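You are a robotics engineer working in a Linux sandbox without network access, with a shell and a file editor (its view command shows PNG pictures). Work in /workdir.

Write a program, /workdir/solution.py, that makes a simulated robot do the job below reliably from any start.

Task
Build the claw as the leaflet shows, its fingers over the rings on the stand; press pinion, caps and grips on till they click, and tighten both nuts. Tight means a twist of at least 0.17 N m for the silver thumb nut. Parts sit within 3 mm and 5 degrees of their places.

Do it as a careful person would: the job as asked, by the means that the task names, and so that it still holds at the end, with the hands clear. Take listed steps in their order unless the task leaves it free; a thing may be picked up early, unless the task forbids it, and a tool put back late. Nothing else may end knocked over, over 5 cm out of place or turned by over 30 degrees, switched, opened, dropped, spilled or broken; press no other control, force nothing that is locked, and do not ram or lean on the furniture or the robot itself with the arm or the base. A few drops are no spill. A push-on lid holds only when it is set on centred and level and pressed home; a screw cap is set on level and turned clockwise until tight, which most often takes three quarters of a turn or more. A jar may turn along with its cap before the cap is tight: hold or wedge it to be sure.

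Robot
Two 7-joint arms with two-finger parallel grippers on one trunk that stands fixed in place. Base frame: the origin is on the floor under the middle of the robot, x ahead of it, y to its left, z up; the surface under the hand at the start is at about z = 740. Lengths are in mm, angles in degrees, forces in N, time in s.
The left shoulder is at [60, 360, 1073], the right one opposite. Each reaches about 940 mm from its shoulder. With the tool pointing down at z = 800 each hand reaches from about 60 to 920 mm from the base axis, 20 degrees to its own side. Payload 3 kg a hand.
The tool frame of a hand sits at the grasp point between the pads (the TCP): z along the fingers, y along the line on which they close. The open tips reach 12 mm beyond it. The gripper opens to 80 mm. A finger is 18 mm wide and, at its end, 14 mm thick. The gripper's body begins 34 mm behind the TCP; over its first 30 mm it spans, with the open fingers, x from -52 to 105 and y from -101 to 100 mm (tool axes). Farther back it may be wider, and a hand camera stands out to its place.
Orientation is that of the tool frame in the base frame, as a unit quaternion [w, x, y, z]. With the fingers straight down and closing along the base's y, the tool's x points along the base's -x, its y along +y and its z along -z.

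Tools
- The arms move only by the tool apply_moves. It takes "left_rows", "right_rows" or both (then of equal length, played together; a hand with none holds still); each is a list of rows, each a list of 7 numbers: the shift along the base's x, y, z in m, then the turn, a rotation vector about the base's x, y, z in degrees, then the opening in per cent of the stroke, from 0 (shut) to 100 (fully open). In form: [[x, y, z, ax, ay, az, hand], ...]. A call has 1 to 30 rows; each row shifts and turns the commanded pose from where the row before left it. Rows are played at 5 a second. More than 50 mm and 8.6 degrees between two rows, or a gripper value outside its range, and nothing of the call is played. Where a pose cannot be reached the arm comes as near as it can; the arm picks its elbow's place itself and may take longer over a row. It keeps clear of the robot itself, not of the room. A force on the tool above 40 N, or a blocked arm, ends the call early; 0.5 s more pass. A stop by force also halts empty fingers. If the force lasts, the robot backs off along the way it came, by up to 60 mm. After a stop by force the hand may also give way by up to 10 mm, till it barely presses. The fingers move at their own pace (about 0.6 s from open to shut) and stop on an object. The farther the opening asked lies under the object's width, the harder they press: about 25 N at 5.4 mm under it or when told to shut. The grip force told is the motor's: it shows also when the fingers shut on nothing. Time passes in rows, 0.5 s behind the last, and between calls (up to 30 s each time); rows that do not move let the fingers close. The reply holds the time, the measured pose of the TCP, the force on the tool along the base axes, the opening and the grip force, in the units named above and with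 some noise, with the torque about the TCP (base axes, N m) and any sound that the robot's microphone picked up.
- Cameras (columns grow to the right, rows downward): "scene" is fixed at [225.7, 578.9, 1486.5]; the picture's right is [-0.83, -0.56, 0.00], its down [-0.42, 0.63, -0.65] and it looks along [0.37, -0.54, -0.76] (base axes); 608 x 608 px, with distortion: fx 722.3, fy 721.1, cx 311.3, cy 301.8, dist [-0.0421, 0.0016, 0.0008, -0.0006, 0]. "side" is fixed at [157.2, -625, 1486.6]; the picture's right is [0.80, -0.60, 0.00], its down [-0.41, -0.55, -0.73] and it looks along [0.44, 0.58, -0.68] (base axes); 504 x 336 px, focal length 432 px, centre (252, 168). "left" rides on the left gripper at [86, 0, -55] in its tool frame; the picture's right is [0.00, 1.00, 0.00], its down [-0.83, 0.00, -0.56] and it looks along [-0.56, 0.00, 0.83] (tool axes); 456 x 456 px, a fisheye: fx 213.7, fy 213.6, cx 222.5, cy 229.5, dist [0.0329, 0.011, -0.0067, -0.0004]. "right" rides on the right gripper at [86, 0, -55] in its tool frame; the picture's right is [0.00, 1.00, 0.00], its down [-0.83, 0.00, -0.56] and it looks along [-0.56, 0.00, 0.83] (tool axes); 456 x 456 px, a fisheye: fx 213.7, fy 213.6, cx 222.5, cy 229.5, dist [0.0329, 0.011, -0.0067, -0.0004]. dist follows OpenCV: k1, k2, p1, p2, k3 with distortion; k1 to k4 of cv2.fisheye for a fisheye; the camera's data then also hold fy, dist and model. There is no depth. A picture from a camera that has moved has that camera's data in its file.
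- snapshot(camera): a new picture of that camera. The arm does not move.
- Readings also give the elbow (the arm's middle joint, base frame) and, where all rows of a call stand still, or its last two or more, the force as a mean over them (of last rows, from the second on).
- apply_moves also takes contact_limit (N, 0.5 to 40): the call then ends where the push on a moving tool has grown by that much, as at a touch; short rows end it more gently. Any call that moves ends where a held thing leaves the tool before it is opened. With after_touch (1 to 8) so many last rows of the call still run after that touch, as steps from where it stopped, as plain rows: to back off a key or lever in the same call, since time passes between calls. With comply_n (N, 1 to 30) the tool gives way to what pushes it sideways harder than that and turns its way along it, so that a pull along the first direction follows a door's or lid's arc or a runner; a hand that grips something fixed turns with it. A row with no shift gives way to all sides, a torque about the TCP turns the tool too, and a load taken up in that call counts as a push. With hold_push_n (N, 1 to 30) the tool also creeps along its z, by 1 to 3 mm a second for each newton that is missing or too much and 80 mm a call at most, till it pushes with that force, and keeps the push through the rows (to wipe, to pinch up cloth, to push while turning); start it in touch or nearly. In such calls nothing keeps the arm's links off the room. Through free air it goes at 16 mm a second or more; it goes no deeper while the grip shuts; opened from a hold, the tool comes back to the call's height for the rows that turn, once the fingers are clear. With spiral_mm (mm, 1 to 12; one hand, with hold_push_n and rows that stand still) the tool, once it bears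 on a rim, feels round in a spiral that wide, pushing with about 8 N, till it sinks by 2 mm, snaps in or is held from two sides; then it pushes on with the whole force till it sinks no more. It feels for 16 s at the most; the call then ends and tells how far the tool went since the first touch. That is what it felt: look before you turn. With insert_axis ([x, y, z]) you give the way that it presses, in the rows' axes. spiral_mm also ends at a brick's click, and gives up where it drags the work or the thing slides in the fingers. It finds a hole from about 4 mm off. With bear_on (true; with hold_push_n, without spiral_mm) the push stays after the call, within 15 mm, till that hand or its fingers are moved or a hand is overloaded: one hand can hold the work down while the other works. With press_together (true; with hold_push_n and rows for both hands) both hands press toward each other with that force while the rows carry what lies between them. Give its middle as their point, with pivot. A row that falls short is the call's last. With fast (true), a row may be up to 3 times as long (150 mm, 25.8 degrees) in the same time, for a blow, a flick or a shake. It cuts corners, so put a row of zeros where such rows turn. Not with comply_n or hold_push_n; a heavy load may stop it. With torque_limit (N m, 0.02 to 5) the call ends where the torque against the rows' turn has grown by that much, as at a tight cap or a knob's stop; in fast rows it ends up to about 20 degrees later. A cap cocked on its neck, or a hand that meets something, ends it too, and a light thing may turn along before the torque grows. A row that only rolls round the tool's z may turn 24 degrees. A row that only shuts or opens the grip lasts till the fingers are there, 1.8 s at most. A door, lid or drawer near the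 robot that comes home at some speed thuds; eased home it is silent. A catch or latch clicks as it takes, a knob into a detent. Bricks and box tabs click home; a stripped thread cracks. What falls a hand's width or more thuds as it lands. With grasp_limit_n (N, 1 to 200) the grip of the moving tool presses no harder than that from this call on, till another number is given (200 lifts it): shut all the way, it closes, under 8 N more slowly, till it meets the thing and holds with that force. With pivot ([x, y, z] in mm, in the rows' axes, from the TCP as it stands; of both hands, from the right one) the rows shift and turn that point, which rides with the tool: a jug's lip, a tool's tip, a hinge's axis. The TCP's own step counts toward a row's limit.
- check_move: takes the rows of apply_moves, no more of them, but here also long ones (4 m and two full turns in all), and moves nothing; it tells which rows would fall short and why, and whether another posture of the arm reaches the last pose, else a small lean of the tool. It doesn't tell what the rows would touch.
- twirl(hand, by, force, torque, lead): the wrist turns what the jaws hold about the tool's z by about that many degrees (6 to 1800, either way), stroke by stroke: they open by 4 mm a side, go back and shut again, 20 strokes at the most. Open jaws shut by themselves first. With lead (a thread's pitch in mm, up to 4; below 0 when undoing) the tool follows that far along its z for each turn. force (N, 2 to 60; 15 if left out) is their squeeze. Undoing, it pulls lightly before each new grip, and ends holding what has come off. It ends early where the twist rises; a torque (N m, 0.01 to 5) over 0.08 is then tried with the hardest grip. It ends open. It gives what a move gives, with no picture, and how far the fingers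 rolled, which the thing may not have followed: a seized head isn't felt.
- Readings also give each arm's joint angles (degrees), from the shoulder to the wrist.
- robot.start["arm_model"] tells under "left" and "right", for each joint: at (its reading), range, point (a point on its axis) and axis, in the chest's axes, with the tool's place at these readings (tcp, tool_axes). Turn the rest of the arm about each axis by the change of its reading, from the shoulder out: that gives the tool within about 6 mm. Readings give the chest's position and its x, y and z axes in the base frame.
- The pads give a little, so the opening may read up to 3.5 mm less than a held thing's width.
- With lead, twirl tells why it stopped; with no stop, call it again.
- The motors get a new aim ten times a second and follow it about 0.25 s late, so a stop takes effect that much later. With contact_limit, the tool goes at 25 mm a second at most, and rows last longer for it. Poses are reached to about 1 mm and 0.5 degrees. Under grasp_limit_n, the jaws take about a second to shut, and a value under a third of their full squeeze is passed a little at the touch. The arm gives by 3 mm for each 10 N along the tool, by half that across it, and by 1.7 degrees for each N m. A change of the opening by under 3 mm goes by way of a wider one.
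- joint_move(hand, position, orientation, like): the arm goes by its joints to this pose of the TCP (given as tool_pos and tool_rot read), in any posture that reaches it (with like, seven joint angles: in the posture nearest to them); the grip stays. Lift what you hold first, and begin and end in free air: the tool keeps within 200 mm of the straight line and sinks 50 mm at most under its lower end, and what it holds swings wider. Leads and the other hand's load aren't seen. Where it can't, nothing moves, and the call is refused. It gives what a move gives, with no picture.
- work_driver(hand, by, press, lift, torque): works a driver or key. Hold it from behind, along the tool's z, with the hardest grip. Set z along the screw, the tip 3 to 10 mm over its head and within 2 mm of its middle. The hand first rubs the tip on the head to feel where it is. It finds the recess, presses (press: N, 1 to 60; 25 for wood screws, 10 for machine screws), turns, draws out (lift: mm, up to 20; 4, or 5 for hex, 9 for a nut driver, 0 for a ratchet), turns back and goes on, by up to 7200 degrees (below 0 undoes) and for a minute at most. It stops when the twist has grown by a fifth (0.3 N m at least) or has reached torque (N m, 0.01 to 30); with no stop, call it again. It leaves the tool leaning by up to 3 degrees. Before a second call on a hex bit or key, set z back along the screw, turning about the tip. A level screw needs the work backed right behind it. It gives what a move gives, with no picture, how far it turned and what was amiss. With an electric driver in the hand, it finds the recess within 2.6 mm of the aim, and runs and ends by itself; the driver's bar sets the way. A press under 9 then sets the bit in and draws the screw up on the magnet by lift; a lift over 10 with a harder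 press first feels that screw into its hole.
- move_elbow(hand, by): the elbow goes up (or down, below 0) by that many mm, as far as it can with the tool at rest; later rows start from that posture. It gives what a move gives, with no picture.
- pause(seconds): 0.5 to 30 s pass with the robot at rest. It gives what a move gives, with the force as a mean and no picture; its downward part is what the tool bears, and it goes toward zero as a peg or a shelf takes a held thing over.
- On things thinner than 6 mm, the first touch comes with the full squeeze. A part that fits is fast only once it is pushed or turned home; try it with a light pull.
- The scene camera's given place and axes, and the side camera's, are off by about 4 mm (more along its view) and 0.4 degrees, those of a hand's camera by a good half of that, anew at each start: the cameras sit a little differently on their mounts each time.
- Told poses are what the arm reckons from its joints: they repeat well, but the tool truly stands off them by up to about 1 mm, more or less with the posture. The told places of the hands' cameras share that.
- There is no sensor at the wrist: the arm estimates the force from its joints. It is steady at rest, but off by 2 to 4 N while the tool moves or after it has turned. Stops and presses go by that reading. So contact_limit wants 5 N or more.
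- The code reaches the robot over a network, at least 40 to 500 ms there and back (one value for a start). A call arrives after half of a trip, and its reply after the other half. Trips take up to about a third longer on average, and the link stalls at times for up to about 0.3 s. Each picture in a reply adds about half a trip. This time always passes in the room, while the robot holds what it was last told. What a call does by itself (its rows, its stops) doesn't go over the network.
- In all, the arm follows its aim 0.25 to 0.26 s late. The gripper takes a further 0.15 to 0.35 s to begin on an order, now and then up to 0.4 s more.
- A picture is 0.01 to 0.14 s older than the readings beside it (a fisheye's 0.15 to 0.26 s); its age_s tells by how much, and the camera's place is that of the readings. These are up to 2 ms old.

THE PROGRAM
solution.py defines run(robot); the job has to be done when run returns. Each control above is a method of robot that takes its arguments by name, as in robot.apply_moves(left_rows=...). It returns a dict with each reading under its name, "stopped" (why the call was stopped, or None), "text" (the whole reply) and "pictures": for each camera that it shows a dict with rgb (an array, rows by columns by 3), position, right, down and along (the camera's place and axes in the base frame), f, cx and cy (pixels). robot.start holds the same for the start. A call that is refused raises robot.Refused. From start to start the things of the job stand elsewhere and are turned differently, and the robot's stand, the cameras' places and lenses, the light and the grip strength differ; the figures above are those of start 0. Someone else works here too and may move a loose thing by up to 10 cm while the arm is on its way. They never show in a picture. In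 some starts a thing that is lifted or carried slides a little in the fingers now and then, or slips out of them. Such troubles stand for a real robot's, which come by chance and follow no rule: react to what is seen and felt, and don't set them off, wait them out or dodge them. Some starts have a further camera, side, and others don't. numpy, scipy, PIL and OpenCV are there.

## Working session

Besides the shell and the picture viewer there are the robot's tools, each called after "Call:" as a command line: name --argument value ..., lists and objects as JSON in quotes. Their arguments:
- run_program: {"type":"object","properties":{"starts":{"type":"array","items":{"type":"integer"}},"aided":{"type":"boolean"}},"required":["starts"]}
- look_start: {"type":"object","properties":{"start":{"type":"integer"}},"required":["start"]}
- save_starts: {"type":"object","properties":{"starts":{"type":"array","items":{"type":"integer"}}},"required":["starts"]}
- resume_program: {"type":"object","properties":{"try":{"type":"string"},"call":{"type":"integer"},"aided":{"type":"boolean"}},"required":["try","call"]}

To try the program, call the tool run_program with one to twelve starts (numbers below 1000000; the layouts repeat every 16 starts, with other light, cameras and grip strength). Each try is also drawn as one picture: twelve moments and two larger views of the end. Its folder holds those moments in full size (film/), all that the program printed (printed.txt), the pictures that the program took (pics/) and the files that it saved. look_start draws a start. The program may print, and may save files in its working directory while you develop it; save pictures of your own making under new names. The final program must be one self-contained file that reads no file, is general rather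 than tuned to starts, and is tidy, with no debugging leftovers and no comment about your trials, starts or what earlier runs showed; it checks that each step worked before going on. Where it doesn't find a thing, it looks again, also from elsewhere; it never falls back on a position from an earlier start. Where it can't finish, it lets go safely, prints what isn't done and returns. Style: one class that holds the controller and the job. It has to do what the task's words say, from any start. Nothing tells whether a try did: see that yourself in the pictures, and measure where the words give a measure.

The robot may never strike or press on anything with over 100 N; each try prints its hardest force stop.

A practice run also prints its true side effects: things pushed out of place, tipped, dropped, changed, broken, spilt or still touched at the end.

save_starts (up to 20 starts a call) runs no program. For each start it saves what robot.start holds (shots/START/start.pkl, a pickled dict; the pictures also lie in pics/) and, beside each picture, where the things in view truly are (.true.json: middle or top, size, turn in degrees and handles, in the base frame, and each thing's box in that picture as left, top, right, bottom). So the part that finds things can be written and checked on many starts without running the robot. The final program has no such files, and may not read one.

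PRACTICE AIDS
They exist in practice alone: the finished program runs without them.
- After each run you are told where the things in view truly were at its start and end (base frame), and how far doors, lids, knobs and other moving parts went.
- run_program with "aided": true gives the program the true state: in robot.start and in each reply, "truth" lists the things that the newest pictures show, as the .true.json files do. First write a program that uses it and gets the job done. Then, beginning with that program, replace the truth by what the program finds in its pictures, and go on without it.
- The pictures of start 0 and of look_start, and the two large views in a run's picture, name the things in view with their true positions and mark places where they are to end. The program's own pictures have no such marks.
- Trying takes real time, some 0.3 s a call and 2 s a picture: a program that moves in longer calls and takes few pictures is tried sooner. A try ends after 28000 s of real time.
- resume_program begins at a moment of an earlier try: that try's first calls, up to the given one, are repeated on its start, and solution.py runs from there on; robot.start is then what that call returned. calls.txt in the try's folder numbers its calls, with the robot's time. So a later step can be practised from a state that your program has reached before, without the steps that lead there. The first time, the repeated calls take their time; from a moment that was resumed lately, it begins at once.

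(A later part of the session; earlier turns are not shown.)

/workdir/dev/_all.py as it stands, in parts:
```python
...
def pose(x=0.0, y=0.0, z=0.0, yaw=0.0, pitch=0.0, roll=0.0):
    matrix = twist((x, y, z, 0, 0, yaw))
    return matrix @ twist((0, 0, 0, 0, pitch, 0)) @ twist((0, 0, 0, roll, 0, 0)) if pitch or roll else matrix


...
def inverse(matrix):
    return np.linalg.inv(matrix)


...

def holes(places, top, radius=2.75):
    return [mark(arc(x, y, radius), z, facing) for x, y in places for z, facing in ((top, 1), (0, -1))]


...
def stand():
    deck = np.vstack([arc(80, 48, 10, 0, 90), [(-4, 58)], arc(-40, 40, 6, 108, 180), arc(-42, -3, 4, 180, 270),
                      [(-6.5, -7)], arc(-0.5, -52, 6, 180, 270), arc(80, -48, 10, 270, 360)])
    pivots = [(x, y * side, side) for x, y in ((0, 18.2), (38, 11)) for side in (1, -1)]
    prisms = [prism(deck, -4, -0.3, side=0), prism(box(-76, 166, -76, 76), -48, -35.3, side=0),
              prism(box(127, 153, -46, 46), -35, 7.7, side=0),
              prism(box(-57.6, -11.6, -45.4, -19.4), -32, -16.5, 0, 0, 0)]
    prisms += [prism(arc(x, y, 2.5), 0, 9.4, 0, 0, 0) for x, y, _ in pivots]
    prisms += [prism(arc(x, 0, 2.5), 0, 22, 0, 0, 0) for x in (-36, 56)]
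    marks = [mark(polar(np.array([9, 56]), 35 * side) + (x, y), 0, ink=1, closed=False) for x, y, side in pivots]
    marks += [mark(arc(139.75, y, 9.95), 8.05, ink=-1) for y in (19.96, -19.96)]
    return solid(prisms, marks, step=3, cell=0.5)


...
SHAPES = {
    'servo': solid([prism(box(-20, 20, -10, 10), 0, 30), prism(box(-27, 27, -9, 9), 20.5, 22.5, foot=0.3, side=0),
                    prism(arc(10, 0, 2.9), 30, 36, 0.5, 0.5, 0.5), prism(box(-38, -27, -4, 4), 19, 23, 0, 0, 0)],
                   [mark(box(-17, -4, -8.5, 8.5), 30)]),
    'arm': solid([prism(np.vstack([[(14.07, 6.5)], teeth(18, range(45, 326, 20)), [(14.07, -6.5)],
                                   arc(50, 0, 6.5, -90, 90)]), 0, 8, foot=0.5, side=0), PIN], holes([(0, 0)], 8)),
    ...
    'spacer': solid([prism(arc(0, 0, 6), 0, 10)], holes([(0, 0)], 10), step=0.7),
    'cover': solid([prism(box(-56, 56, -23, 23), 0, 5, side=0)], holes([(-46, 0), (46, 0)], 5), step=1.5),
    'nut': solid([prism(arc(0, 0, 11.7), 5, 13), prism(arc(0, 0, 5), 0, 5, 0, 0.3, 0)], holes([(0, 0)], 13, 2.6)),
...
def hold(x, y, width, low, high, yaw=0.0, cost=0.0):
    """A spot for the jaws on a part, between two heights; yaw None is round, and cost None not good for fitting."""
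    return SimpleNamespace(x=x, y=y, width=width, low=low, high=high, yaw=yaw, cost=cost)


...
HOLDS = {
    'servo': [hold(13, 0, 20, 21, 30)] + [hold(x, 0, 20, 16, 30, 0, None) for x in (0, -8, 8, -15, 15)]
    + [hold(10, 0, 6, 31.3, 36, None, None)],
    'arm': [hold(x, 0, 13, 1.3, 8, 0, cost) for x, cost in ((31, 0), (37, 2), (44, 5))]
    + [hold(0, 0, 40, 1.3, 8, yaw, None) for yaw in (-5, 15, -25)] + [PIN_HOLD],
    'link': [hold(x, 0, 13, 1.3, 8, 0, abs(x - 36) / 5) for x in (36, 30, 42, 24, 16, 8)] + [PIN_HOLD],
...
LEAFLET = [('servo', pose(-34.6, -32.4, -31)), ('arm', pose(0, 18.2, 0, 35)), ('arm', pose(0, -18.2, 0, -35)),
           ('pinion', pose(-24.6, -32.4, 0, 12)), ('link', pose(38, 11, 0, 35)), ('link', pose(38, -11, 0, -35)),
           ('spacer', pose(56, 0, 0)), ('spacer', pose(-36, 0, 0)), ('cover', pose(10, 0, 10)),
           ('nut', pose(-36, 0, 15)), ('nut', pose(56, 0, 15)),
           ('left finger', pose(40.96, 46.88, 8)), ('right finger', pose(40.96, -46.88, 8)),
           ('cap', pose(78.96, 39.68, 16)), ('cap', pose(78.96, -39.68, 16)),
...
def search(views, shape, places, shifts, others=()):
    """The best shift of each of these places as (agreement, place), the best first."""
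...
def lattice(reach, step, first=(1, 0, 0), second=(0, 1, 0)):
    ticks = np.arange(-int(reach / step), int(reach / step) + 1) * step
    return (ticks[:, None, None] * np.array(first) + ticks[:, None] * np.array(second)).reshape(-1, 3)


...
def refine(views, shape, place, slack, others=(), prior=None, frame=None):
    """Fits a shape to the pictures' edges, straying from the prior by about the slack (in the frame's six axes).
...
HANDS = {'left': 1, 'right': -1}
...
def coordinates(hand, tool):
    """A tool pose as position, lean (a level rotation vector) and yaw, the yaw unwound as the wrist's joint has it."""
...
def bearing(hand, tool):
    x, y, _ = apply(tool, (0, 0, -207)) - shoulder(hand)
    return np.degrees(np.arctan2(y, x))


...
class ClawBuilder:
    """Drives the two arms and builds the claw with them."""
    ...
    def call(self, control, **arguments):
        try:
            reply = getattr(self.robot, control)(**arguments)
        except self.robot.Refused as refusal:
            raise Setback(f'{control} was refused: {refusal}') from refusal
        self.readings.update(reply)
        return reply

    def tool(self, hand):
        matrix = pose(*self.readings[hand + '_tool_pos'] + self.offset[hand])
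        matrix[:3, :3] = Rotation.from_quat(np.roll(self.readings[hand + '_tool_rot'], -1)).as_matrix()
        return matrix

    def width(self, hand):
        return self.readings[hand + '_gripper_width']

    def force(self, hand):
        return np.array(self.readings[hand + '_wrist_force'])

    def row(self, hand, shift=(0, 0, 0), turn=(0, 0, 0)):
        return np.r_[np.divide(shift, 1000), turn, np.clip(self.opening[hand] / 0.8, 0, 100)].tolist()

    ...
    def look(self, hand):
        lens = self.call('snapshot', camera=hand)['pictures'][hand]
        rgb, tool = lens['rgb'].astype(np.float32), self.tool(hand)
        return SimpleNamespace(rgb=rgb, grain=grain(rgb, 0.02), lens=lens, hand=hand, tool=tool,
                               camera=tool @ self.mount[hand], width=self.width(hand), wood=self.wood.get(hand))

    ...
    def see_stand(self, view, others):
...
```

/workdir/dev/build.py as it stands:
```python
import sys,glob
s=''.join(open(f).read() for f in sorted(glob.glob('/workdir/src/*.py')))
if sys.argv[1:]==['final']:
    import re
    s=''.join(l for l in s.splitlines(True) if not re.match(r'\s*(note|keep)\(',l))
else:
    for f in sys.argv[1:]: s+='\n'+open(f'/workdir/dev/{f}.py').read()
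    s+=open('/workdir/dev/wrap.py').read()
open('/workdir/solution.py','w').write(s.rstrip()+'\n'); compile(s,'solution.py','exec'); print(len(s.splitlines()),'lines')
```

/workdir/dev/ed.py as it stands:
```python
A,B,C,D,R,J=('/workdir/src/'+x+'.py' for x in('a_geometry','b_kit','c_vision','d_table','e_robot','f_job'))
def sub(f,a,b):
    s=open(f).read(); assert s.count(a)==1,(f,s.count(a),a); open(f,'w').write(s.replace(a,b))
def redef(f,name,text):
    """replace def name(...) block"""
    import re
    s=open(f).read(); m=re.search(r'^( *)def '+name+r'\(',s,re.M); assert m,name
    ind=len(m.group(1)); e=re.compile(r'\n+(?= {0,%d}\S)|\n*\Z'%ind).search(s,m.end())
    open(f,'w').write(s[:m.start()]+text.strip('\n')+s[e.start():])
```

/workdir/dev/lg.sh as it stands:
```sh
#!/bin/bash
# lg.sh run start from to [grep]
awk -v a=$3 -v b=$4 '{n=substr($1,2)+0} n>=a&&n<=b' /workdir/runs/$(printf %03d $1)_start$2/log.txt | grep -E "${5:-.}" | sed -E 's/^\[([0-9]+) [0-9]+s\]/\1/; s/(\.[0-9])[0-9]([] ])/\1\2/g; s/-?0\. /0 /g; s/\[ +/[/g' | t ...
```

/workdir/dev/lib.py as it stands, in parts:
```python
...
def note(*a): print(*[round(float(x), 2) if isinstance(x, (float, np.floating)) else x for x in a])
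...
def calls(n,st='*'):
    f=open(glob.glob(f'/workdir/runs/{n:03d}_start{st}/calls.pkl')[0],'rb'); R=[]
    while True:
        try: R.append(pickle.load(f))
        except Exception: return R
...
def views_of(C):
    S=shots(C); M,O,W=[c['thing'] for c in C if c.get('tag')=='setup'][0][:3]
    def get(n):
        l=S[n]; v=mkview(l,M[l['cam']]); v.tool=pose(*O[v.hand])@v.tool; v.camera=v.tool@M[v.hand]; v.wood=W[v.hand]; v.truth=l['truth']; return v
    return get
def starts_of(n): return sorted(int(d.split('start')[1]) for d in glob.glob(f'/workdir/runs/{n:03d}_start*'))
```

```bash
cd /workdir/dev && cat > x2.py <<'EOF'
LIMIT = 700
LEAFLET[:] = LEAFLET[6:11]
HOLDS['nut'] = [hold(0, 0, 24, 5, 13, None)]
def _tq(self, hand): return self.readings[hand + '_torque'][2]
def _roll(self, hand, by, step=23.0, shift=(0, 0, 0), rest=1, **o):
    n = int(abs(by) / step) + 1
    rows = [self.row(hand, np.divide(shift, n), (0, 0, by / n))] * n + [self.row(hand)] * rest
    y0 = coordinates(hand, self.tool(hand))[5]
    try: r = self.call('apply_moves', **{hand + '_rows': rows}, **o)
    except Setback: r = self.call('apply_moves', **{hand + '_rows': rows}, fast=True, **o)
    note('   roll', by, o, 'did', coordinates(hand, self.tool(hand))[5] - y0, 'T', _tq(self, hand), 'F', self.force(hand), (inverse(self.stand) @ self.tool(hand))[:3, 3], 'w', self.width(hand), self.readings[hand + '_gripper_force'], 'j7', self.readings[hand + '_joint angles'][6], r.get('heard'), (r['stopped'] or '')[:120])
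    return r
def _jaws(self, hand, opening, **o):
    self.opening[hand] = opening
    r = self.call('apply_moves', **{hand + '_rows': [self.row(hand)] * 2}, **o)
    note('   jaws', opening, o, 'T', _tq(self, hand), 'F', self.force(hand), 'w', self.width(hand), self.readings[hand + '_gripper_force'], 'yaw', coordinates(hand, self.tool(hand))[5])
def _height(self, hand, x):
    view = self.look(hand); self.see_stand(view, [])
    p = search([view], SHAPES['nut'], [self.stand @ pose(x, 0, z) for z in np.arange(14, 22, .5)], lattice(2, .5))[0][1]
    p, s = refine([view], SHAPES['nut'], p, (2, 2, 3, 0, 0, 0)); note('   nut', (inverse(self.stand) @ p)[:3, 3], s)
def tighten(self):
    hand = self.carry.hand
    x = LEAFLET[len(self.built)][1][0, 3]
    F, lim = VARS[int(x > 0)]
    axis = self.tool(hand)[:3, 3]; mid = bearing(hand, self.tool(hand)) - 45 * HANDS[hand]
    yaw = lambda: coordinates(hand, self.tool(hand))[5]
    _roll(self, hand, mid + 120 - yaw())
    total = 0
    for stroke in range(13):
        y0 = yaw()
        _roll(self, hand, -240, shift=(0, 0, -0.53), **({'torque_limit': lim} if lim else {}))
        total += y0 - yaw()
        _jaws(self, hand, 29)
        goal = axis - (0, 0, min(total / 360 * 0.8, 5))
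        _roll(self, hand, mid + 120 - yaw(), shift=goal - self.tool(hand)[:3, 3], rest=2)
        note('  stroke', stroke, total)
        if stroke in (3, 8): _height(self, hand, x)
        if total > 2600: break
        _jaws(self, hand, 0, grasp_limit_n=F)
    _height(self, hand, x)
    for limit in (0.25, 0.25, 0.4) + (None,) * (x > 0):
        _jaws(self, hand, 0, grasp_limit_n=200)
        _roll(self, hand, -24, step=1.5, **({'torque_limit': limit} if limit else {}))
        self.call('pause', seconds=1); note('   pause', _tq(self, hand))
        _jaws(self, hand, 29)
    _height(self, hand, x)
    r = self.call('twirl', hand=hand, by=200, force=10, torque=0.25, lead=0.8)
    note('  twirl', self.width(hand), [line for line in r['text'].splitlines() if not line.startswith(('left', 'right', 'chest', 'time'))])
    self.opening[hand] = self.width(hand)
    _height(self, hand, x)
ClawBuilder.tighten = tighten
_run0 = run
def run(robot):
    global VARS
    c = robot.start['truth'][0]['centre']
    n = int(abs(c[0]) + abs(c[1]) + abs(robot.start['truth'][1]['centre'][0])) % 6
    VARS = {3: [(8, None), (14, 0.2)], 2: [(14, None), (8, 0.12)], 0: [(20, 0.2), (14, 0.15)]}.get(n, [(12, 0.15), (20, None)])
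    note('VARS', VARS)
    _run0(robot)
EOF
sed -i 's/(None,) \* (x > 0)/(None,) * int(x > 0)/' x2.py; python build.py x2
```

```text
1510 lines
```

Call:
run_program --starts '[0,2,5]' --aided true

```text
start 0: the program ran to its end; ended at 608 s after 270 calls; force stops 0; side effects: none; picture: runs/011_start0/film.png
truly, at the start (base frame, mm): claw body middle [698.0, -59.0, 775.0], turned -91.0 degrees; blue servo middle [656.0, -244.0, 762.0], turned -143.0 degrees; geared arm middle [513.0, 133.0, 752.0], turned -103.0 degrees; straight link middle [845.0, 188.0, 752.0], turned -171.0 degrees; left claw finger middle [703.0, 211.0, 755.0], turned -169.0 degrees; short brass spacer middle [464.0, -282.0, 745.0], turned -92.0 degrees; geared arm middle [612.0, 162.0, 756.0], turned -90.0 degrees; straight link middle [477.0, 28.0, 752.0], turned -78.0 degrees; right claw finger middle [575.0, 326.0, 751.0], turned -99.0 degrees; short brass spacer middle [506.0, -322.0, 745.0], turned -94.0 degrees; claw cover middle [722.0, -334.0, 754.0], turned -90.0 degrees; red pinion middle [751.0, -189.0, 752.0], turned 159.0 degrees; push-on cap middle [651.0, -440.0, 746.0], turned 2.0 degrees; push-on cap middle [398.0, -269.0, 746.0], turned 110.0 degrees; rubber grip middle [753.0, 95.0, 753.0], turned 88.0 degrees; silver thumb nut middle [636.0, -377.0, 750.0], turned -107.0 degrees
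truly, at the end (base frame, mm): claw body middle [694.0, -60.0, 775.0], turned -91.0 degrees; blue servo middle [656.0, -244.0, 762.0], turned -143.0 degrees; geared arm middle [513.0, 133.0, 752.0], turned -103.0 degrees; straight link middle [845.0, 188.0, 752.0], turned -171.0 degrees; left claw finger middle [703.0, 211.0, 755.0], turned -169.0 degrees; short brass spacer middle [705.0, -61.0, 793.0], turned -126.0 degrees; geared arm middle [612.0, 162.0, 756.0], turned -90.0 degrees; straight link middle [477.0, 28.0, 752.0], turned -78.0 degrees; right claw finger middle [575.0, 326.0, 751.0], turned -99.0 degrees; short brass spacer middle [615.0, -58.0, 793.0], turned 13.0 degrees; claw cover middle [660.0, -60.0, 800.0], turned 89.0 degrees; red pinion middle [751.0, -189.0, 752.0], turned 159.0 degrees; push-on cap middle [651.0, -440.0, 746.0], turned 2.0 degrees; push-on cap middle [398.0, -269.0, 746.0], turned 110.0 degrees; rubber grip middle [753.0, 95.0, 753.0], turned 88.0 degrees; silver thumb nut middle [705.0, -60.0, 810.0], turned -143.0 degrees
built 5

start 2: the program ran to its end; ended at 594 s after 277 calls; force stops 0; side effects: none; picture: runs/011_start2/film.png
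truly, at the start (base frame, mm): claw body middle [673.0, 40.0, 775.0], turned -90.0 degrees; blue servo middle [891.0, -218.0, 758.0], turned -101.0 degrees; geared arm middle [612.0, 328.0, 756.0], turned -90.0 degrees; straight link middle [496.0, 203.0, 752.0], turned -103.0 degrees; left claw finger middle [737.0, 304.0, 755.0], turned -49.0 degrees; short brass spacer middle [602.0, -315.0, 745.0], turned 88.0 degrees; geared arm middle [497.0, 109.0, 752.0], turned 140.0 degrees; straight link middle [730.0, 445.0, 752.0], turned -129.0 degrees; right claw finger middle [725.0, 193.0, 755.0], turned 87.0 degrees; short brass spacer middle [748.0, -312.0, 745.0], turned 24.0 degrees; claw cover middle [722.0, -234.0, 754.0], turned -90.0 degrees; red pinion middle [600.0, -108.0, 752.0], turned 4.0 degrees; push-on cap middle [709.0, -84.0, 750.0], turned -115.0 degrees; push-on cap middle [486.0, -144.0, 746.0], turned -180.0 degrees; rubber grip middle [544.0, -321.0, 749.0], turned -13.0 degrees; silver thumb nut middle [629.0, -266.0, 750.0], turned 42.0 degrees
truly, at the end (base frame, mm): claw body middle [671.0, 37.0, 775.0], turned -90.0 degrees; blue servo middle [891.0, -218.0, 758.0], turned -101.0 degrees; geared arm middle [612.0, 328.0, 756.0], turned -90.0 degrees; straight link middle [496.0, 203.0, 752.0], turned -103.0 degrees; left claw finger middle [737.0, 304.0, 755.0], turned -49.0 degrees; short brass spacer middle [592.0, 37.0, 793.0], turned -153.0 degrees; geared arm middle [497.0, 109.0, 752.0], turned 140.0 degrees; straight link middle [730.0, 445.0, 752.0], turned -129.0 degrees; right claw finger middle [725.0, 193.0, 755.0], turned 87.0 degrees; short brass spacer middle [681.0, 36.0, 793.0], turned -39.0 degrees; claw cover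 middle [637.0, 37.0, 800.0], turned 90.0 degrees; red pinion middle [602.0, -104.0, 752.0], turned 3.0 degrees; push-on cap middle [711.0, -81.0, 750.0], turned -115.0 degrees; push-on cap middle [486.0, -144.0, 746.0], turned -180.0 degrees; rubber grip middle [544.0, -321.0, 749.0], turned -13.0 degrees; silver thumb nut middle [682.0, 37.0, 809.0], turned 46.0 degrees
built 5

start 5: the program ran to its end; ended at 429 s after 198 calls; force stops 6, the hardest at 40 N; side effects: claw nut0 is still touched; picture: runs/011_start5/film.png
truly, at the start (base frame, mm): claw body middle [673.0, 40.0, 775.0], turned -90.0 degrees; blue servo middle [475.0, -52.0, 758.0], turned 32.0 degrees; geared arm middle [640.0, 286.0, 756.0], turned -172.0 degrees; straight link middle [496.0, 112.0, 752.0], turned 13.0 degrees; left claw finger middle [809.0, 370.0, 751.0], turned -143.0 degrees; short brass spacer middle [615.0, -209.0, 749.0], turned 106.0 degrees; geared arm middle [659.0, 427.0, 752.0], turned 34.0 degrees; straight link middle [493.0, 419.0, 752.0], turned -26.0 degrees; right claw finger middle [737.0, 172.0, 755.0], turned 74.0 degrees; short brass spacer middle [520.0, -199.0, 745.0], turned 98.0 degrees; claw cover middle [722.0, -234.0, 754.0], turned -90.0 degrees; red pinion middle [863.0, -240.0, 748.0], turned -65.0 degrees; push-on cap middle [482.0, -311.0, 746.0], turned 146.0 degrees; push-on cap middle [748.0, -170.0, 750.0], turned -170.0 degrees; rubber grip middle [671.0, -316.0, 749.0], turned -58.0 degrees; silver thumb nut middle [584.0, -299.0, 748.0], turned -166.0 degrees
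truly, at the end (base frame, mm): claw body middle [671.0, 40.0, 775.0], turned -90.0 degrees; blue servo middle [481.0, -53.0, 758.0], turned 34.0 degrees; geared arm middle [640.0, 286.0, 756.0], turned -172.0 degrees; straight link middle [496.0, 112.0, 752.0], turned 13.0 degrees; left claw finger middle [809.0, 370.0, 751.0], turned -143.0 degrees; short brass spacer middle [682.0, 40.0, 793.0], turned 57.0 degrees; geared arm middle [659.0, 427.0, 752.0], turned 34.0 degrees; straight link middle [493.0, 419.0, 752.0], turned -26.0 degrees; right claw finger middle [737.0, 172.0, 755.0], turned 74.0 degrees; short brass spacer middle [592.0, 40.0, 793.0], turned -141.0 degrees; claw cover middle [637.0, 40.0, 800.0], turned 90.0 degrees; red pinion middle [863.0, -240.0, 748.0], turned -65.0 degrees; push-on cap middle [482.0, -311.0, 746.0], turned 146.0 degrees; push-on cap middle [748.0, -170.0, 750.0], turned -170.0 degrees; rubber grip middle [671.0, -316.0, 749.0], turned -58.0 degrees; silver thumb nut middle [478.0, -409.0, 988.0], turned 89.0 degrees
built 4
```

```bash
cd /workdir/dev; cat > n.py <<'EOF'
import re,sys
run,st=sys.argv[1:3]
o=''
for l in open(f'/workdir/runs/{int(run):03d}_start{st}/log.txt'):
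    w=l.split()
    if len(w)<3: continue
    if w[2]=='roll':
        m=re.search(r'did (\S+) T (\S+) F \[(.*?)\] \[(.*?)\] w (\S+) (\S+) j7 (\S+) (\S+) ?(.*)',l)
        f=lambda s:','.join('%.0f'%float(x) for x in s.split()); g=lambda s:','.join('%.1f'%float(x) for x in s.split())
        if float(w[3])<0: o+=f"\n{w[1][:-1]} {float(m[1]):.0f} T{m[2]} F{f(m[3])} @{g(m[4])} g{m[6]} {'' if m[8]=='None' else m[8]}{'STOP' if m[9] else ''}"
    elif w[2]=='jaws':
        if w[3]=='29': o+=' open '+re.search(r' T (\S+)',l)[1]
    elif w[2]=='pause': o+=' p'+w[3]
    elif w[2]=='stroke': o+=' Σ%.0f'%float(w[4])
    elif w[2] in('nut','VARS','twirl','SETBACK','REFUSED'): o+='\n   '+' '.join(w[2:])[:170]
print(o)
EOF
python n.py 11 0; python n.py 11 2
```

```text
   VARS [(8, None), (14, 0.2)]
238s -240 T-0.19 F-2,0,-6 @-36.0,0.5,30.4 g25.4  open -0.16 Σ240
248s -240 T-0.01 F-0,-0,-1 @-36.2,0.3,35.5 g6.8  open 0.0 Σ480
258s -240 T-0.11 F0,0,-1 @-36.3,-0.0,35.6 g7.1  open -0.13 Σ720
269s -240 T-0.13 F-1,-1,-1 @-36.0,0.6,34.1 g7.2  open -0.05 Σ960
   nut [-35.01 -0.17 17.87] 0.62
281s -240 T-0.18 F-1,0,-1 @-35.6,0.4,34.7 g7.1  open -0.14 Σ1200
291s -240 T-0.16 F-0,1,-1 @-35.5,0.5,33.7 g7.2  open -0.15 Σ1440
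301s -240 T-0.07 F-1,0,-2 @-35.6,0.3,32.1 g7.0  open 0.0 Σ1680
312s -240 T-0.06 F-2,2,-0 @-35.3,0.5,33.6 g6.9  open -0.03 Σ1920
322s -240 T-0.04 F-1,0,-1 @-35.6,0.3,32.4 g7.3  open -0.01 Σ2161
   nut [-35.48 0.24 15.1 ] 0.66
333s -240 T-0.01 F0,0,-1 @-34.7,0.5,31.6 g7.6  open -0.01 Σ2401
343s -240 T-0.06 F1,-0,0 @-34.5,0.5,31.8 g6.6  open 0.06 Σ2641
   nut [-34.82 0.06 14.8 ] 0.64
354s -9 T-0.06 F0,0,0 @-34.2,0.2,31.0 g25.6 STOP p-0.03 open -0.01
361s -2 T-0.03 F1,0,-0 @-34.3,0.3,31.0 g25.1 STOP p0.13 open 0.09
372s -24 T0.18 F-1,0,1 @-33.9,0.5,31.0 g25.3  p0.08 open 0.1
   nut [-34.86 0.64 15.24] 0.66
   twirl 37.4 ['fingers rolled: 200.0', 'strokes: 2']
   nut [-32.43 -0.82 15.46] 0.52
428s -95 T0.13 F0,-2,2 @56.1,-0.9,32.5 g25.1 STOP open 0.05 Σ95
437s -157 T0.23 F1,-0,-1 @56.0,-0.6,35.5 g12.2 STOP open 0.17 Σ252
446s -113 T0.27 F-2,-2,-1 @55.6,-0.7,35.4 g15.0 STOP open 0.26 Σ365
455s -140 T0.14 F-1,-2,2 @55.8,-0.3,36.0 g12.2 STOP open 0.12 Σ505
   nut [55.76 -0.14 17.99] 0.47
463s -36 T0.2 F0,1,1 @56.5,-0.3,35.2 g14.9 STOP open 0.14 Σ541
471s -115 T0.22 F1,1,1 @55.7,-0.5,34.5 g14.8 STOP open 0.18 Σ656
479s -134 T0.25 F-1,-1,1 @55.6,-0.3,34.5 g13.0 STOP open 0.29 Σ790
487s -137 T0.16 F0,-0,-0 @55.9,-0.7,33.8 g14.5 STOP open 0.18 Σ927
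496s -99 T0.24 F0,-1,-0 @56.3,0.5,34.1 g12.3 STOP open 0.22 Σ1026
   nut [55.7 -0.12 16.77] 0.53
505s -86 T0.12 F0,0,-0 @55.8,-0.0,34.0 g14.5 STOP open 0.06 Σ1112
514s -171 T0.25 F-2,-2,1 @55.4,0.1,33.5 g15.1 STOP open 0.09 Σ1283
524s -133 T0.11 F0,-2,1 @55.5,-0.3,33.3 g11.9 STOP open 0.04 Σ1415
534s -171 T0.15 F-0,-1,1 @54.9,0.1,33.1 g14.0 STOP open 0.13 Σ1586
   nut [56.15 -0.13 15.8 ] 0.51
548s -24 T0.0 F-2,3,1 @55.4,-0.3,32.9 g24.0  p0.01 open -0.07
557s -24 T0.04 F1,-0,2 @55.7,-0.5,32.7 g24.9  p0.05 open 0.08
567s -24 T-0.01 F0,-1,-1 @55.8,-0.3,32.7 g25.1  p-0.02 open -0.05
576s -24 T-0.07 F-0,0,-1 @55.4,-1.0,32.6 g25.4  p-0.03 open 0.03
   nut [55.98 -0.67 15.86] 0.53
   twirl 37.5 ['fingers rolled: 200.0', 'strokes: 3']
   nut [55.78 -0.95 15.63] 0.69

   VARS [(14, None), (8, 0.12)]
   SETBACK the fingers met something beside the nut
231s -240 T0.01 F-2,5,5 @-34.0,-1.5,35.5 g40.9  open 0.11 Σ240
242s -240 T0.04 F-6,5,2 @-33.9,0.4,37.6 g11.2  open 0.15 Σ480
252s -240 T0.04 F-6,6,2 @-35.6,0.2,36.0 g11.1  open 0.14 Σ720
262s -240 T0.03 F-7,5,2 @-35.7,0.4,36.4 g11.6  open 0.17 Σ960
   nut [-33.36 0.37 17.71] 0.47
272s -240 T0.18 F-4,8,1 @-33.5,-0.7,35.5 g11.4  open 0.22 Σ1200
282s -240 T0.22 F-7,8,3 @-32.8,-0.5,34.8 g12.2  open 0.17 Σ1440
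292s -240 T0.06 F-7,5,2 @-34.0,0.1,33.8 g12.3  open 0.03 Σ1680
302s -240 T0.18 F-5,7,0 @-33.5,-0.5,34.3 g11.3  open 0.24 Σ1920
312s -240 T0.2 F-4,7,1 @-33.8,-0.7,33.3 g11.6  open 0.13 Σ2160
   nut [-33.77 0.31 14.52] 0.51
323s -240 T0.17 F-6,8,2 @-33.8,0.7,32.9 g13.9  open 0.21 Σ2400
334s -240 T0.15 F-4,7,2 @-32.9,0.8,33.8 g13.5  open 0.31 Σ2640
   nut [-33.35 0.44 14.8 ] 0.54
341s -2 T0.06 F-0,2,1 @-35.3,-0.3,31.8 g40.6 STOP p0.2 open -0.07
347s -1 T0.14 F0,0,-0 @-35.3,-0.2,31.8 g41.0 STOP p0.27 open 0.21
358s -23 T0.15 F-1,2,-1 @-35.8,0.1,31.8 g41.0  p0.03 open -0.13
   nut [-32.53 -0.38 15.54] 0.54
   twirl 36.6 ['fingers rolled: 71.0', 'strokes: 4', 'stopped: the twist at the wrist rose to the torque asked for']
   nut [-33.82 -1.14 15.17] 0.67
414s -3 T0.26 F-0,0,-0 @56.0,-0.2,35.7 g41.0 STOP open 0.18 Σ3
421s -144 T0.15 F-3,5,1 @55.9,-0.5,36.0 g8.9 STOP open 0.14 Σ147
430s -199 T-0.02 F-4,3,1 @55.3,-0.8,35.3 g7.5 STOP open 0.08 Σ347
437s -5 T0.04 F2,-1,0 @55.1,-0.5,35.5 g6.9 STOP open 0.02 Σ352
   nut [56.48 0.01 18.82] 0.53
445s -240 T-0.02 F-7,5,2 @55.7,-0.9,34.2 g10.1  open 0.06 Σ592
455s -241 T0.11 F-5,6,1 @55.7,-1.0,33.0 g8.0 STOP open 0.03 Σ833
467s -157 T0.05 F-2,2,-0 @55.3,-0.1,33.5 g8.7 STOP open 0.19 Σ990
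476s -240 T-0.12 F-6,6,1 @55.3,0.0,32.9 g4.8  open 0.01 Σ1230
488s -240 T0.02 F-6,4,-2 @55.3,-0.5,31.4 g8.2  open -0.22 Σ1470
   nut [56.56 0.42 16.45] 0.52
500s -157 T0.12 F-3,3,2 @55.7,-0.6,31.4 g8.1 STOP open -0.02 Σ1627
509s -26 T0.17 F0,1,0 @55.5,-0.1,31.8 g7.7 STOP open 0.04 Σ1653
516s -240 T-0.07 F-6,4,2 @55.9,-0.5,31.5 g4.7  open 0.19 Σ1893
526s -240 T-0.06 F-8,3,2 @55.8,-0.5,29.9 g9.8  open -0.11 Σ2133
   nut [56.33 0.31 14.83] 0.53
540s -24 T-0.16 F0,0,1 @55.5,0.1,31.2 g38.8  p-0.05 open -0.04
546s -6 T0.04 F-0,-1,1 @55.5,0.0,31.2 g40.8 STOP p0.18 open 0.09
555s -23 T0.1 F-1,-0,1 @55.5,0.0,31.1 g40.7  p0.04 open -0.04
564s -24 T0.17 F3,2,0 @55.5,-0.2,30.9 g41.3  p-0.05 open 0.06
   nut [56.24 -0.49 14.7 ] 0.49
   twirl 36.0 ['fingers rolled: 85.0', 'strokes: 3', 'stopped: the twist at the wrist rose to the torque asked for']
   nut [56.05 -0.44 14.59] 0.63
```

```bash
cd /workdir/dev && python n.py 11 5 | head -30; grep -n "=====" ../runs/011_start5/log.txt | head -7
```

```text
   VARS [(20, 0.2), (14, 0.15)]
218s -122 T0.23 F-0,-2,-1 @-34.2,0.5,33.1 g26.4 STOP open 0.11 Σ122
227s -182 T0.09 F0,5,-4 @-34.6,-0.8,35.2 g17.2 STOP open 0.11 Σ304
236s -141 T0.34 F-0,1,1 @-36.2,0.1,35.0 g17.5 STOP open 0.34 Σ445
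244s -118 T0.24 F-2,-1,1 @-36.5,-0.1,34.2 g17.6 STOP open 0.08 Σ563
   nut [-33.54 0.3 18.12] 0.51
253s -155 T0.21 F-1,1,-4 @-33.8,0.3,33.3 g17.4 STOP open 0.24 Σ718
262s -123 T0.23 F3,-0,2 @-33.8,0.2,33.4 g17.0 STOP open 0.27 Σ841
270s -194 T0.24 F0,1,2 @-33.9,0.4,32.9 g17.9 STOP open 0.31 Σ1035
279s -121 T0.21 F-2,-0,0 @-34.2,0.3,32.7 g17.4 STOP open 0.2 Σ1156
287s -162 T0.22 F-2,1,1 @-34.2,-0.7,32.6 g17.7 STOP open 0.22 Σ1318
   nut [-33.8 -0.1 16.27] 0.57
296s -182 T0.0 F-2,1,-3 @-33.6,2.0,32.1 g17.6 STOP open 0.17 Σ1500
305s -182 T0.19 F-2,1,-2 @-33.0,1.0,32.1 g17.9 STOP open 0.05 Σ1682
314s -175 T0.15 F-2,-1,-3 @-34.0,1.5,30.9 g18.4 STOP open 0.29 Σ1857
323s -140 T0.04 F-0,3,-2 @-32.9,0.5,31.6 g17.9 STOP open 0.07 Σ1997
   nut [-33.31 0.21 15.12] 0.58
335s -24 T-0.15 F1,1,-0 @-33.3,0.1,30.3 g25.4  p-0.16 open -0.13
346s -23 T0.12 F-0,-3,0 @-33.3,-0.0,30.3 g25.9 STOP p0.19 open 0.14
355s -24 T-0.11 F1,-1,0 @-33.4,-0.2,30.2 g26.0  p-0.13 open -0.07
   nut [-33.5 -0.52 14.87] 0.58
   twirl 37.8 ['fingers rolled: 69.0', 'strokes: 4', 'stopped: the twist at the wrist rose to the torque asked for']
   nut [-34.85 -0.23 14.86] 0.72
   SETBACK stopped in row 15 (right hand): the force on the tool passed its limit at 40 N (the readings are from after the stop); the commanded pose is now the measured one
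   SETBACK stopped in row 9 (right hand): the force on the tool passed its limit at 40 N (the readings are from after the stop); the commanded pose is now the measured one
   SETBACK stopped in row 9 (right hand): the force on the tool passed its limit at 40 N (the readings are from after the stop); the commanded pose is now the measured one
   SETBACK stopped in row 9 (right hand): the force on the tool passed its limit at 40 N (the readings are from after the stop); the commanded pose is now the measured one
   SETBACK stopped in row 9 (right hand): the force on the tool passed its limit at 40 N (the readings are from after the stop); the commanded pose is now the measured one
   SETBACK stopped in row 9 (right hand): the force on the tool passed its limit at 40 N (the readings are from after the stop); the commanded pose is now the measured one
5:[34 68s] ===== 0 spacer
18:[52 114s] ===== 1 spacer
35:[75 153s] ===== 2 cover
48:[94 190s] ===== 3 nut
165:[183 389s] ===== 4 nut
```

```bash
cd /workdir/dev
./lg.sh 11 5 183 198 | cut -c1-170; ./lg.sh 11 2 85 105| cut -c1-170; cat > q.py <<'EOF'
from lib import *
C=calls(11,5)
for c in C:
    if c['name']=='apply_moves' and c['n']>=188:
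        r=c['reply']; R=np.array(c['args'].get('right_rows',[[0]*7])); print(c['n'],len(R),R[:,:3].sum(0)*1000,R[:,3:6].sum(0),r['right_tool_pos'],r['right_wrist_force'],r['right_joint angles'],r['right_gripper_width'])
EOF
python q.py
```

```text
183 stand [-0.3 -0.0 -0.1 ] z -0.1 0.76
183 built nut [1.6 -0.1 -0.0] 0.73
183 ===== 4 nut
183 relocate inf
183 pick nut right cost 12.5 at [584. -298. 741.] grasp [0.1 3. 18.3] tool [7. -4. 107.] open 10 10
185 loose [0.7 -0.0 -0.9 -0.6 -1.0 0.2 ] 0.59
187 loose [-0.1 -0.4 1.9 0.3 3.2 2.5] 0.52
189 shut [0.7 -0.2 -0.6 0.2 0.1 0.0] w 23.2 [1.2 0 2.9]
192 STOPPED stopped in row 15 (right hand): the force on the tool passed its limit at 40 N (the readings are from after the stop); the commanded pose 
192 SETBACK stopped in row 15 (right hand): the force on the tool passed its limit at 40 N (the readings are from after the stop); the commanded pose 
193 STOPPED stopped in row 9 (right hand): the force on the tool passed its limit at 40 N (the readings are from after the stop); the commanded pose i
193 SETBACK stopped in row 9 (right hand): the force on the tool passed its limit at 40 N (the readings are from after the stop); the commanded pose i
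194 STOPPED stopped in row 9 (right hand): the force on the tool passed its limit at 40 N (the readings are from after the stop); the commanded pose i
194 SETBACK stopped in row 9 (right hand): the force on the tool passed its limit at 40 N (the readings are from after the stop); the commanded pose i
195 STOPPED stopped in row 9 (right hand): the force on the tool passed its limit at 40 N (the readings are from after the stop); the commanded pose i
195 SETBACK stopped in row 9 (right hand): the force on the tool passed its limit at 40 N (the readings are from after the stop); the commanded pose i
196 STOPPED stopped in row 9 (right hand): the force on the tool passed its limit at 40 N (the readings are from after the stop); the commanded pose i
196 SETBACK stopped in row 9 (right hand): the force on the tool passed its limit at 40 N (the readings are from after the stop); the commanded pose i
197 STOPPED stopped in row 9 (right hand): the force on the tool passed its limit at 40 N (the readings are from after the stop); the commanded pose i
197 SETBACK stopped in row 9 (right hand): the force on the tool passed its limit at 40 N (the readings are from after the stop); the commanded pose i
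198 cpu 35.46
85 down [-0.2 0.2 -0.4 -0.1 -0.0 0.3] [2.5 -0.5 1.4]
89 stand [0.0 0.0 0.0] z 0.2 0.66
89 built cover [0.3 0.0 0.3] 0.78
89 ===== 3 nut
89 relocate inf
89 pick nut right cost 2.3 at [547. -187. 742.] grasp [1.7 0 14.8] tool [0 0 1.] open 10 10
91 loose [0.9 -0.4 -1.2 -2.6 -2.1 0.9] 0.68
93 loose [-0.4 0.8 1.2 3.4 -0.2 4.5] 0.6
95 SETBACK the fingers met something beside the nut
95 ===== 3 nut
95 relocate inf
95 pick nut right cost 8.7 at [547. -187. 742.] grasp [2.5 -0.1 16.5] tool [-2. 15. 7.] open 10 10
97 loose [1.1 0.7 -0.9 3.8 -2.1 1.4] 0.75
99 loose [-0.5 -0.8 0.7 -3.9 2.2 0.4] 0.63
101 shut [0.5 0.5 2.9 -0.3 -0.0 0.0] w 22.8 [-1.4 -2.3 7.6]
105 put down [440 -20 740.] lean 1.4 above 0.44
188 7 [  0.54  -0.72 -20.76] [0.19 2.67 3.29] [584.3, -299.4, 760.1] [0.5, -0.6, 0.6] [-20.9, 33.9, 22.5, 130.5, -20.9, 16.5, -92.2] 33.7
189 2 [0. 0. 0.] [0. 0. 0.] [584.3, -299.4, 760.1] [1.2, 0.0, 2.9] [-21.0, 34.0, 22.7, 130.5, -21.0, 16.6, -92.6] 23.2
191 4 [ 0.  0. 25.] [-0.  0. -0.] [584.8, -299.1, 784.5] [0.3, 1.1, 1.7] [-23.4, 30.6, 25.6, 131.6, -19.1, 19.1, -93.8] 23.2
192 16 [-143.84  269.11   -6.34] [-18.6    1.2  -20.77] [441.6, -29.8, 788.1] [-0.2, -0.7, 5.3] [14.5, 29.9, 26.8, 127.0, -36.9, 40.5, -20.0] 23.2
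193 10 [-0.64 -0.19 -9.94] [ 0.41  0.02 -0.57] [441.6, -29.7, 788.2] [0.3, 2.5, 1.8] [14.6, 29.9, 26.7, 126.9, -36.2, 40.7, -20.0] 23.2
194 10 [ -0.64  -0.29 -10.04] [ 0.32 -0.3   0.2 ] [440.4, -30.2, 787.3] [-1.2, 4.1, 1.1] [15.0, 29.8, 26.4, 127.1, -36.3, 40.6, -19.6] 23.2
195 10 [ 0.56  0.21 -9.14] [ 0.49 -0.13  0.26] [440.6, -29.7, 787.0] [-0.3, 2.2, 1.3] [15.0, 29.9, 26.3, 127.1, -35.9, 40.2, -20.3] 23.2
196 10 [ 0.36 -0.29 -8.84] [ 0.08 -0.4   0.04] [441.2, -31.0, 783.5] [-0.3, 1.8, 3.7] [15.4, 30.4, 25.7, 126.7, -36.1, 40.5, -20.0] 23.2
197 10 [-0.24  1.01 -5.34] [ 0.57 -0.54  0.3 ] [441.3, -30.8, 783.2] [-1.0, 1.7, 3.8] [15.8, 30.4, 25.4, 126.7, -36.4, 40.4, -19.9] 23.2
198 16 [  38.66 -377.77  217.38] [ 13.05 -10.74 -89.28] [479.4, -409.0, 999.8] [-1.0, 1.8, -2.4] [-14.5, -16.4, 7.9, 147.9, 3.0, 47.9, -8.8] 23.2
```

View /workdir/runs/011_start5/film.png

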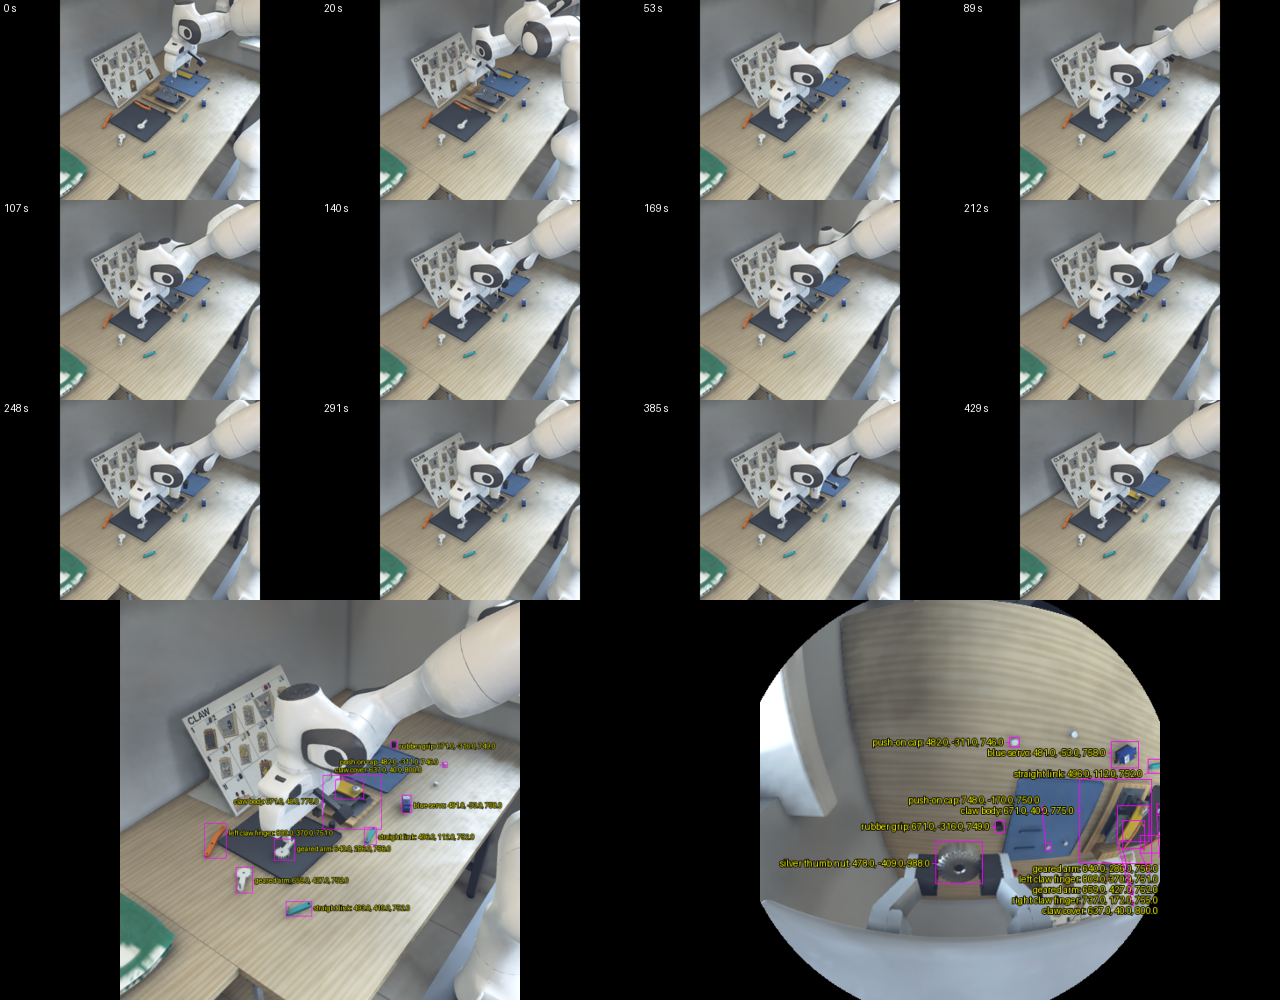

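```bash
cd /workdir/dev && python - <<'EOF'
from ed import *
sub(B,"for x in (-36, 56)]","for x in STUDS]")
sub(B,"holes([(-46, 0), (46, 0)], 5)","holes([(-45, 0), (45, 0)], 5)")
sub(B,"('spacer', pose(-36, 0, 0)), ('cover', pose(10, 0, 10))","('spacer', pose(-34, 0, 0)), ('cover', pose(11, 0, 10))")
sub(B,"('nut', pose(-36, 0, 15))","('nut', pose(-34, 0, 15))")
sub(B,"def holes(","STUDS = -34, 56\n\n\ndef holes(")
EOF
cat > q.py <<'EOF'
from lib import *
import collections
SH=collections.defaultdict(list); AB=collections.defaultdict(list); HE=collections.Counter(); 
for st in starts_of(10):
    C=calls(10,st); V=views_of(C); el=[]; last=None; stand=None; prev=None; nb=0; sn=None
    log=open(f'/workdir/runs/010_start{st}/log.txt').read().splitlines()
    steps=[(int(l.split()[0][1:]),int(l.split()[3])) for l in log if '=====' in l]
    press={int(l.split()[0][1:]):l.split()[2] for l in log if len(l.split())>2 and l.split()[2] in('press','down','entry')}
    for c in C:
        idx=max([i for n,i in steps if n<c['n']]+[0])
        if c['name']=='apply_moves':
            el+= [(c['reply'][h+'_elbow'][2],c['n'],h,c['reply'][h+'_elbow'],c['reply'][h+'_joint angles']) for h in HANDS]
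            if c['reply'].get('heard'):
                k=0
                while press.get(c['n']-k)=='press': k+=1
                HE[LEAFLET[idx][0],str(c['reply']['heard']),press.get(c['n']),k]+=1
        if c['name']=='snapshot': sn=c['n']
        if c.get('tag')=='stand': stand=c['thing']
        if c.get('tag')=='built' and (c['n'],idx+1) in steps+[(c['n'],19)] and c['thing'][0]==LEAFLET[idx][0]:
            SH[idx].append(c['thing'][2])
            if idx<18:
                k,seat=LEAFLET[idx+1]; v=V(sn); oth=[(SHAPES[a],stand@b) for a,b in LEAFLET[:idx+1]]
                p=search([v],SHAPES[k],[stand@seat],lattice(1.5,.5),oth)[0][1]
                AB[idx+1].append(refine([v],SHAPES[k],p,(.5,.5,0,0,0,1),oth)[1])
    print(st,min(el)[1:])
for i in sorted(SH): print(i,LEAFLET[i][0],np.sort(SH[i])[:3],np.median(SH[i]).round(2),'absent',np.sort(AB[i])[-2:])
print(HE)
EOF
python q.py
```

```text
0 (141, 'left', [382.9, 318.9, 1052.2], [1.6, 80.1, 23.1, 39.8, -10.0, 57.4, -70.9])
2 (39, 'right', [385.9, -338.0, 1077.1], [-0.5, 75.3, 17.5, 49.3, -12.4, 33.4, -15.7])
3 (329, 'right', [325.9, -173.0, 1099.0], [-133.9, -75.6, 131.2, 68.1, 62.0, 50.9, -25.1])
4 (390, 'right', [382.1, -413.9, 1054.2], [-20.3, 83.3, 47.4, 46.9, -24.1, 47.1, -51.4])
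5 (95, 'right', [384.1, -324.2, 1096.0], [4.7, 71.5, 6.9, 52.4, -7.4, 46.7, -2.5])
6 (169, 'left', [368.8, 275.0, 1137.8], [13.3, 63.9, 7.7, 65.0, -18.6, 51.3, 39.5])
8 (550, 'right', [341.9, -197.0, 1089.0], [32.6, 72.7, -10.0, 48.9, 25.1, 30.3, -24.6])
9 (211, 'right', [378.0, -292.9, 1036.0], [2.5, 85.3, 40.2, 42.4, -59.6, 40.1, -151.1])
11 (174, 'right', [374.0, -272.2, 1088.0], [11.4, 73.3, 16.7, 52.2, -41.4, 45.7, -114.9])
12 (189, 'right', [383.8, -330.9, 1098.9], [1.2, 71.2, 15.6, 51.9, -17.1, 59.1, 4.5])
13 (221, 'right', [380.3, -300.0, 1092.3], [4.5, 73.2, 24.8, 53.9, -13.1, 49.1, -59.2])
14 (265, 'left', [357.1, 224.0, 1085.1], [25.2, 73.3, -2.0, 46.4, -21.4, 53.6, 62.0])
0 servo [0.42 0.44 0.45] 0.49 absent []
1 arm [0.67 0.68 0.68] 0.71 absent [0.11 0.11]
2 arm [0.65 0.66 0.67] 0.69 absent [0.1  0.17]
3 pinion [0.29 0.31 0.36] 0.41 absent [0.11 0.11]
4 link [0.63 0.63 0.63] 0.69 absent [0.12 0.13]
5 link [0.62 0.65 0.65] 0.7 absent [0.08 0.09]
6 spacer [0.21 0.35 0.36] 0.41 absent [0.13 0.2 ]
7 spacer [0.38 0.44 0.47] 0.49 absent [0.18 0.19]
8 cover [0.52 0.59 0.62] 0.64 absent [0.13 0.18]
9 nut [0.19 0.44 0.51] 0.56 absent [0.11 0.13]
10 nut [0.29 0.32 0.33] 0.63 absent [0.15 0.16]
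11 left finger [0.57 0.58 0.61] 0.64 absent [0.13 0.14]
12 right finger [0.62 0.63 0.69] 0.71 absent [0.15 0.16]
13 cap [0.66 0.69 0.69] 0.69 absent [0.16 0.21]
14 cap [0.64 0.64 0.71] 0.73 absent [0.26 0.33]
15 cap [0.65 0.68 0.7 ] 0.71 absent [0.21 0.26]
16 cap [0.31 0.57 0.62] 0.68 absent [0.42 0.44]
17 grip [0.61 0.63 0.68] 0.69 absent [0.3  0.65]
18 grip [0.65 0.67 0.71] 0.71 absent [0.17 0.19]
Counter({('cap', 'snap', 'down', 0): 29, ('pinion', 'snap', 'down', 0): 12, ('grip', 'snap', 'press', 1): 6, ('grip', 'snap', 'down', 0): 5, ('cap', 'snap', 'press', 1): 2})
```

```bash
cd /workdir/dev && cat > q.py <<'EOF'
from lib import *
for st in (0,2,5):
    C=calls(11,st)
    log=open(f'/workdir/runs/011_start{st}/log.txt').read().splitlines()
    ns={int(l.split()[0][1:]):l.split('nut')[1] for l in log if l.split()[2]=='nut'}
    for c in C:
        if c['name']=='snapshot' and c['n'] in ns:
            T=c['reply']['truth']; print(st,c['n'],ns[c['n']][:9],[(t['centre'],t['yaw']) for t in T if 'nut' in t['name'] and t['centre'][2]>790],[t['yaw'] for t in T if 'body' in t['name']])
print([t for t in T if 'nut' in t['name']][:1])
EOF
python q.py
```

```text
0 127  [-35.01  [] [-89.0]
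0 148  [-35.48  [] [-89.0]
0 157  [-34.82  [] [-91.0]
0 170  [-34.86  [] [-91.0]
0 172  [-32.43  [] [-91.0]
0 208  [55.76 - [([705.0, -59.0, 813.0], 141.0)] [-91.0]
0 229  [55.7  - [([706.0, -59.0, 812.0], -14.0)] [-91.0]
0 247  [56.15 - [([706.0, -59.0, 811.0], 155.0)] [-91.0]
0 264  [55.98 - [([705.0, -60.0, 810.0], 58.0)] [-91.0]
0 266  [55.78 - [([705.0, -60.0, 810.0], -143.0)] [-91.0]
2 137  [-33.36  [] [-90.0]
2 158  [-33.77  [] [-91.0]
2 167  [-33.35  [] [-92.0]
2 180  [-32.53  [] [-91.0]
2 182  [-33.82  [] [-91.0]
2 215  [56.48   [([682.0, 37.0, 813.0], 98.0)] [-90.0]
2 236  [56.56   [([682.0, 37.0, 811.0], 63.0)] [-90.0]
2 254  [56.33   [([682.0, 37.0, 809.0], 124.0)] [-90.0]
2 271  [56.24 - [([682.0, 36.0, 809.0], 47.0)] [-90.0]
2 273  [56.05 - [([682.0, 37.0, 809.0], 46.0)] [-90.0]
5 126  [-33.54  [] [-90.0]
5 147  [-33.8   [] [-90.0]
5 165  [-33.31  [] [-90.0]
5 178  [-33.5   [] [-90.0]
5 180  [-34.85  [] [-90.0]
[{'name': 'silver thumb nut', 'centre': [584.0, -300.0, 748.0], 'size': [24.0, 24.0, 13.0], 'yaw': -165.0, 'tilt': 20, 'foot_top_z': [737.0, 759.0]}]
```

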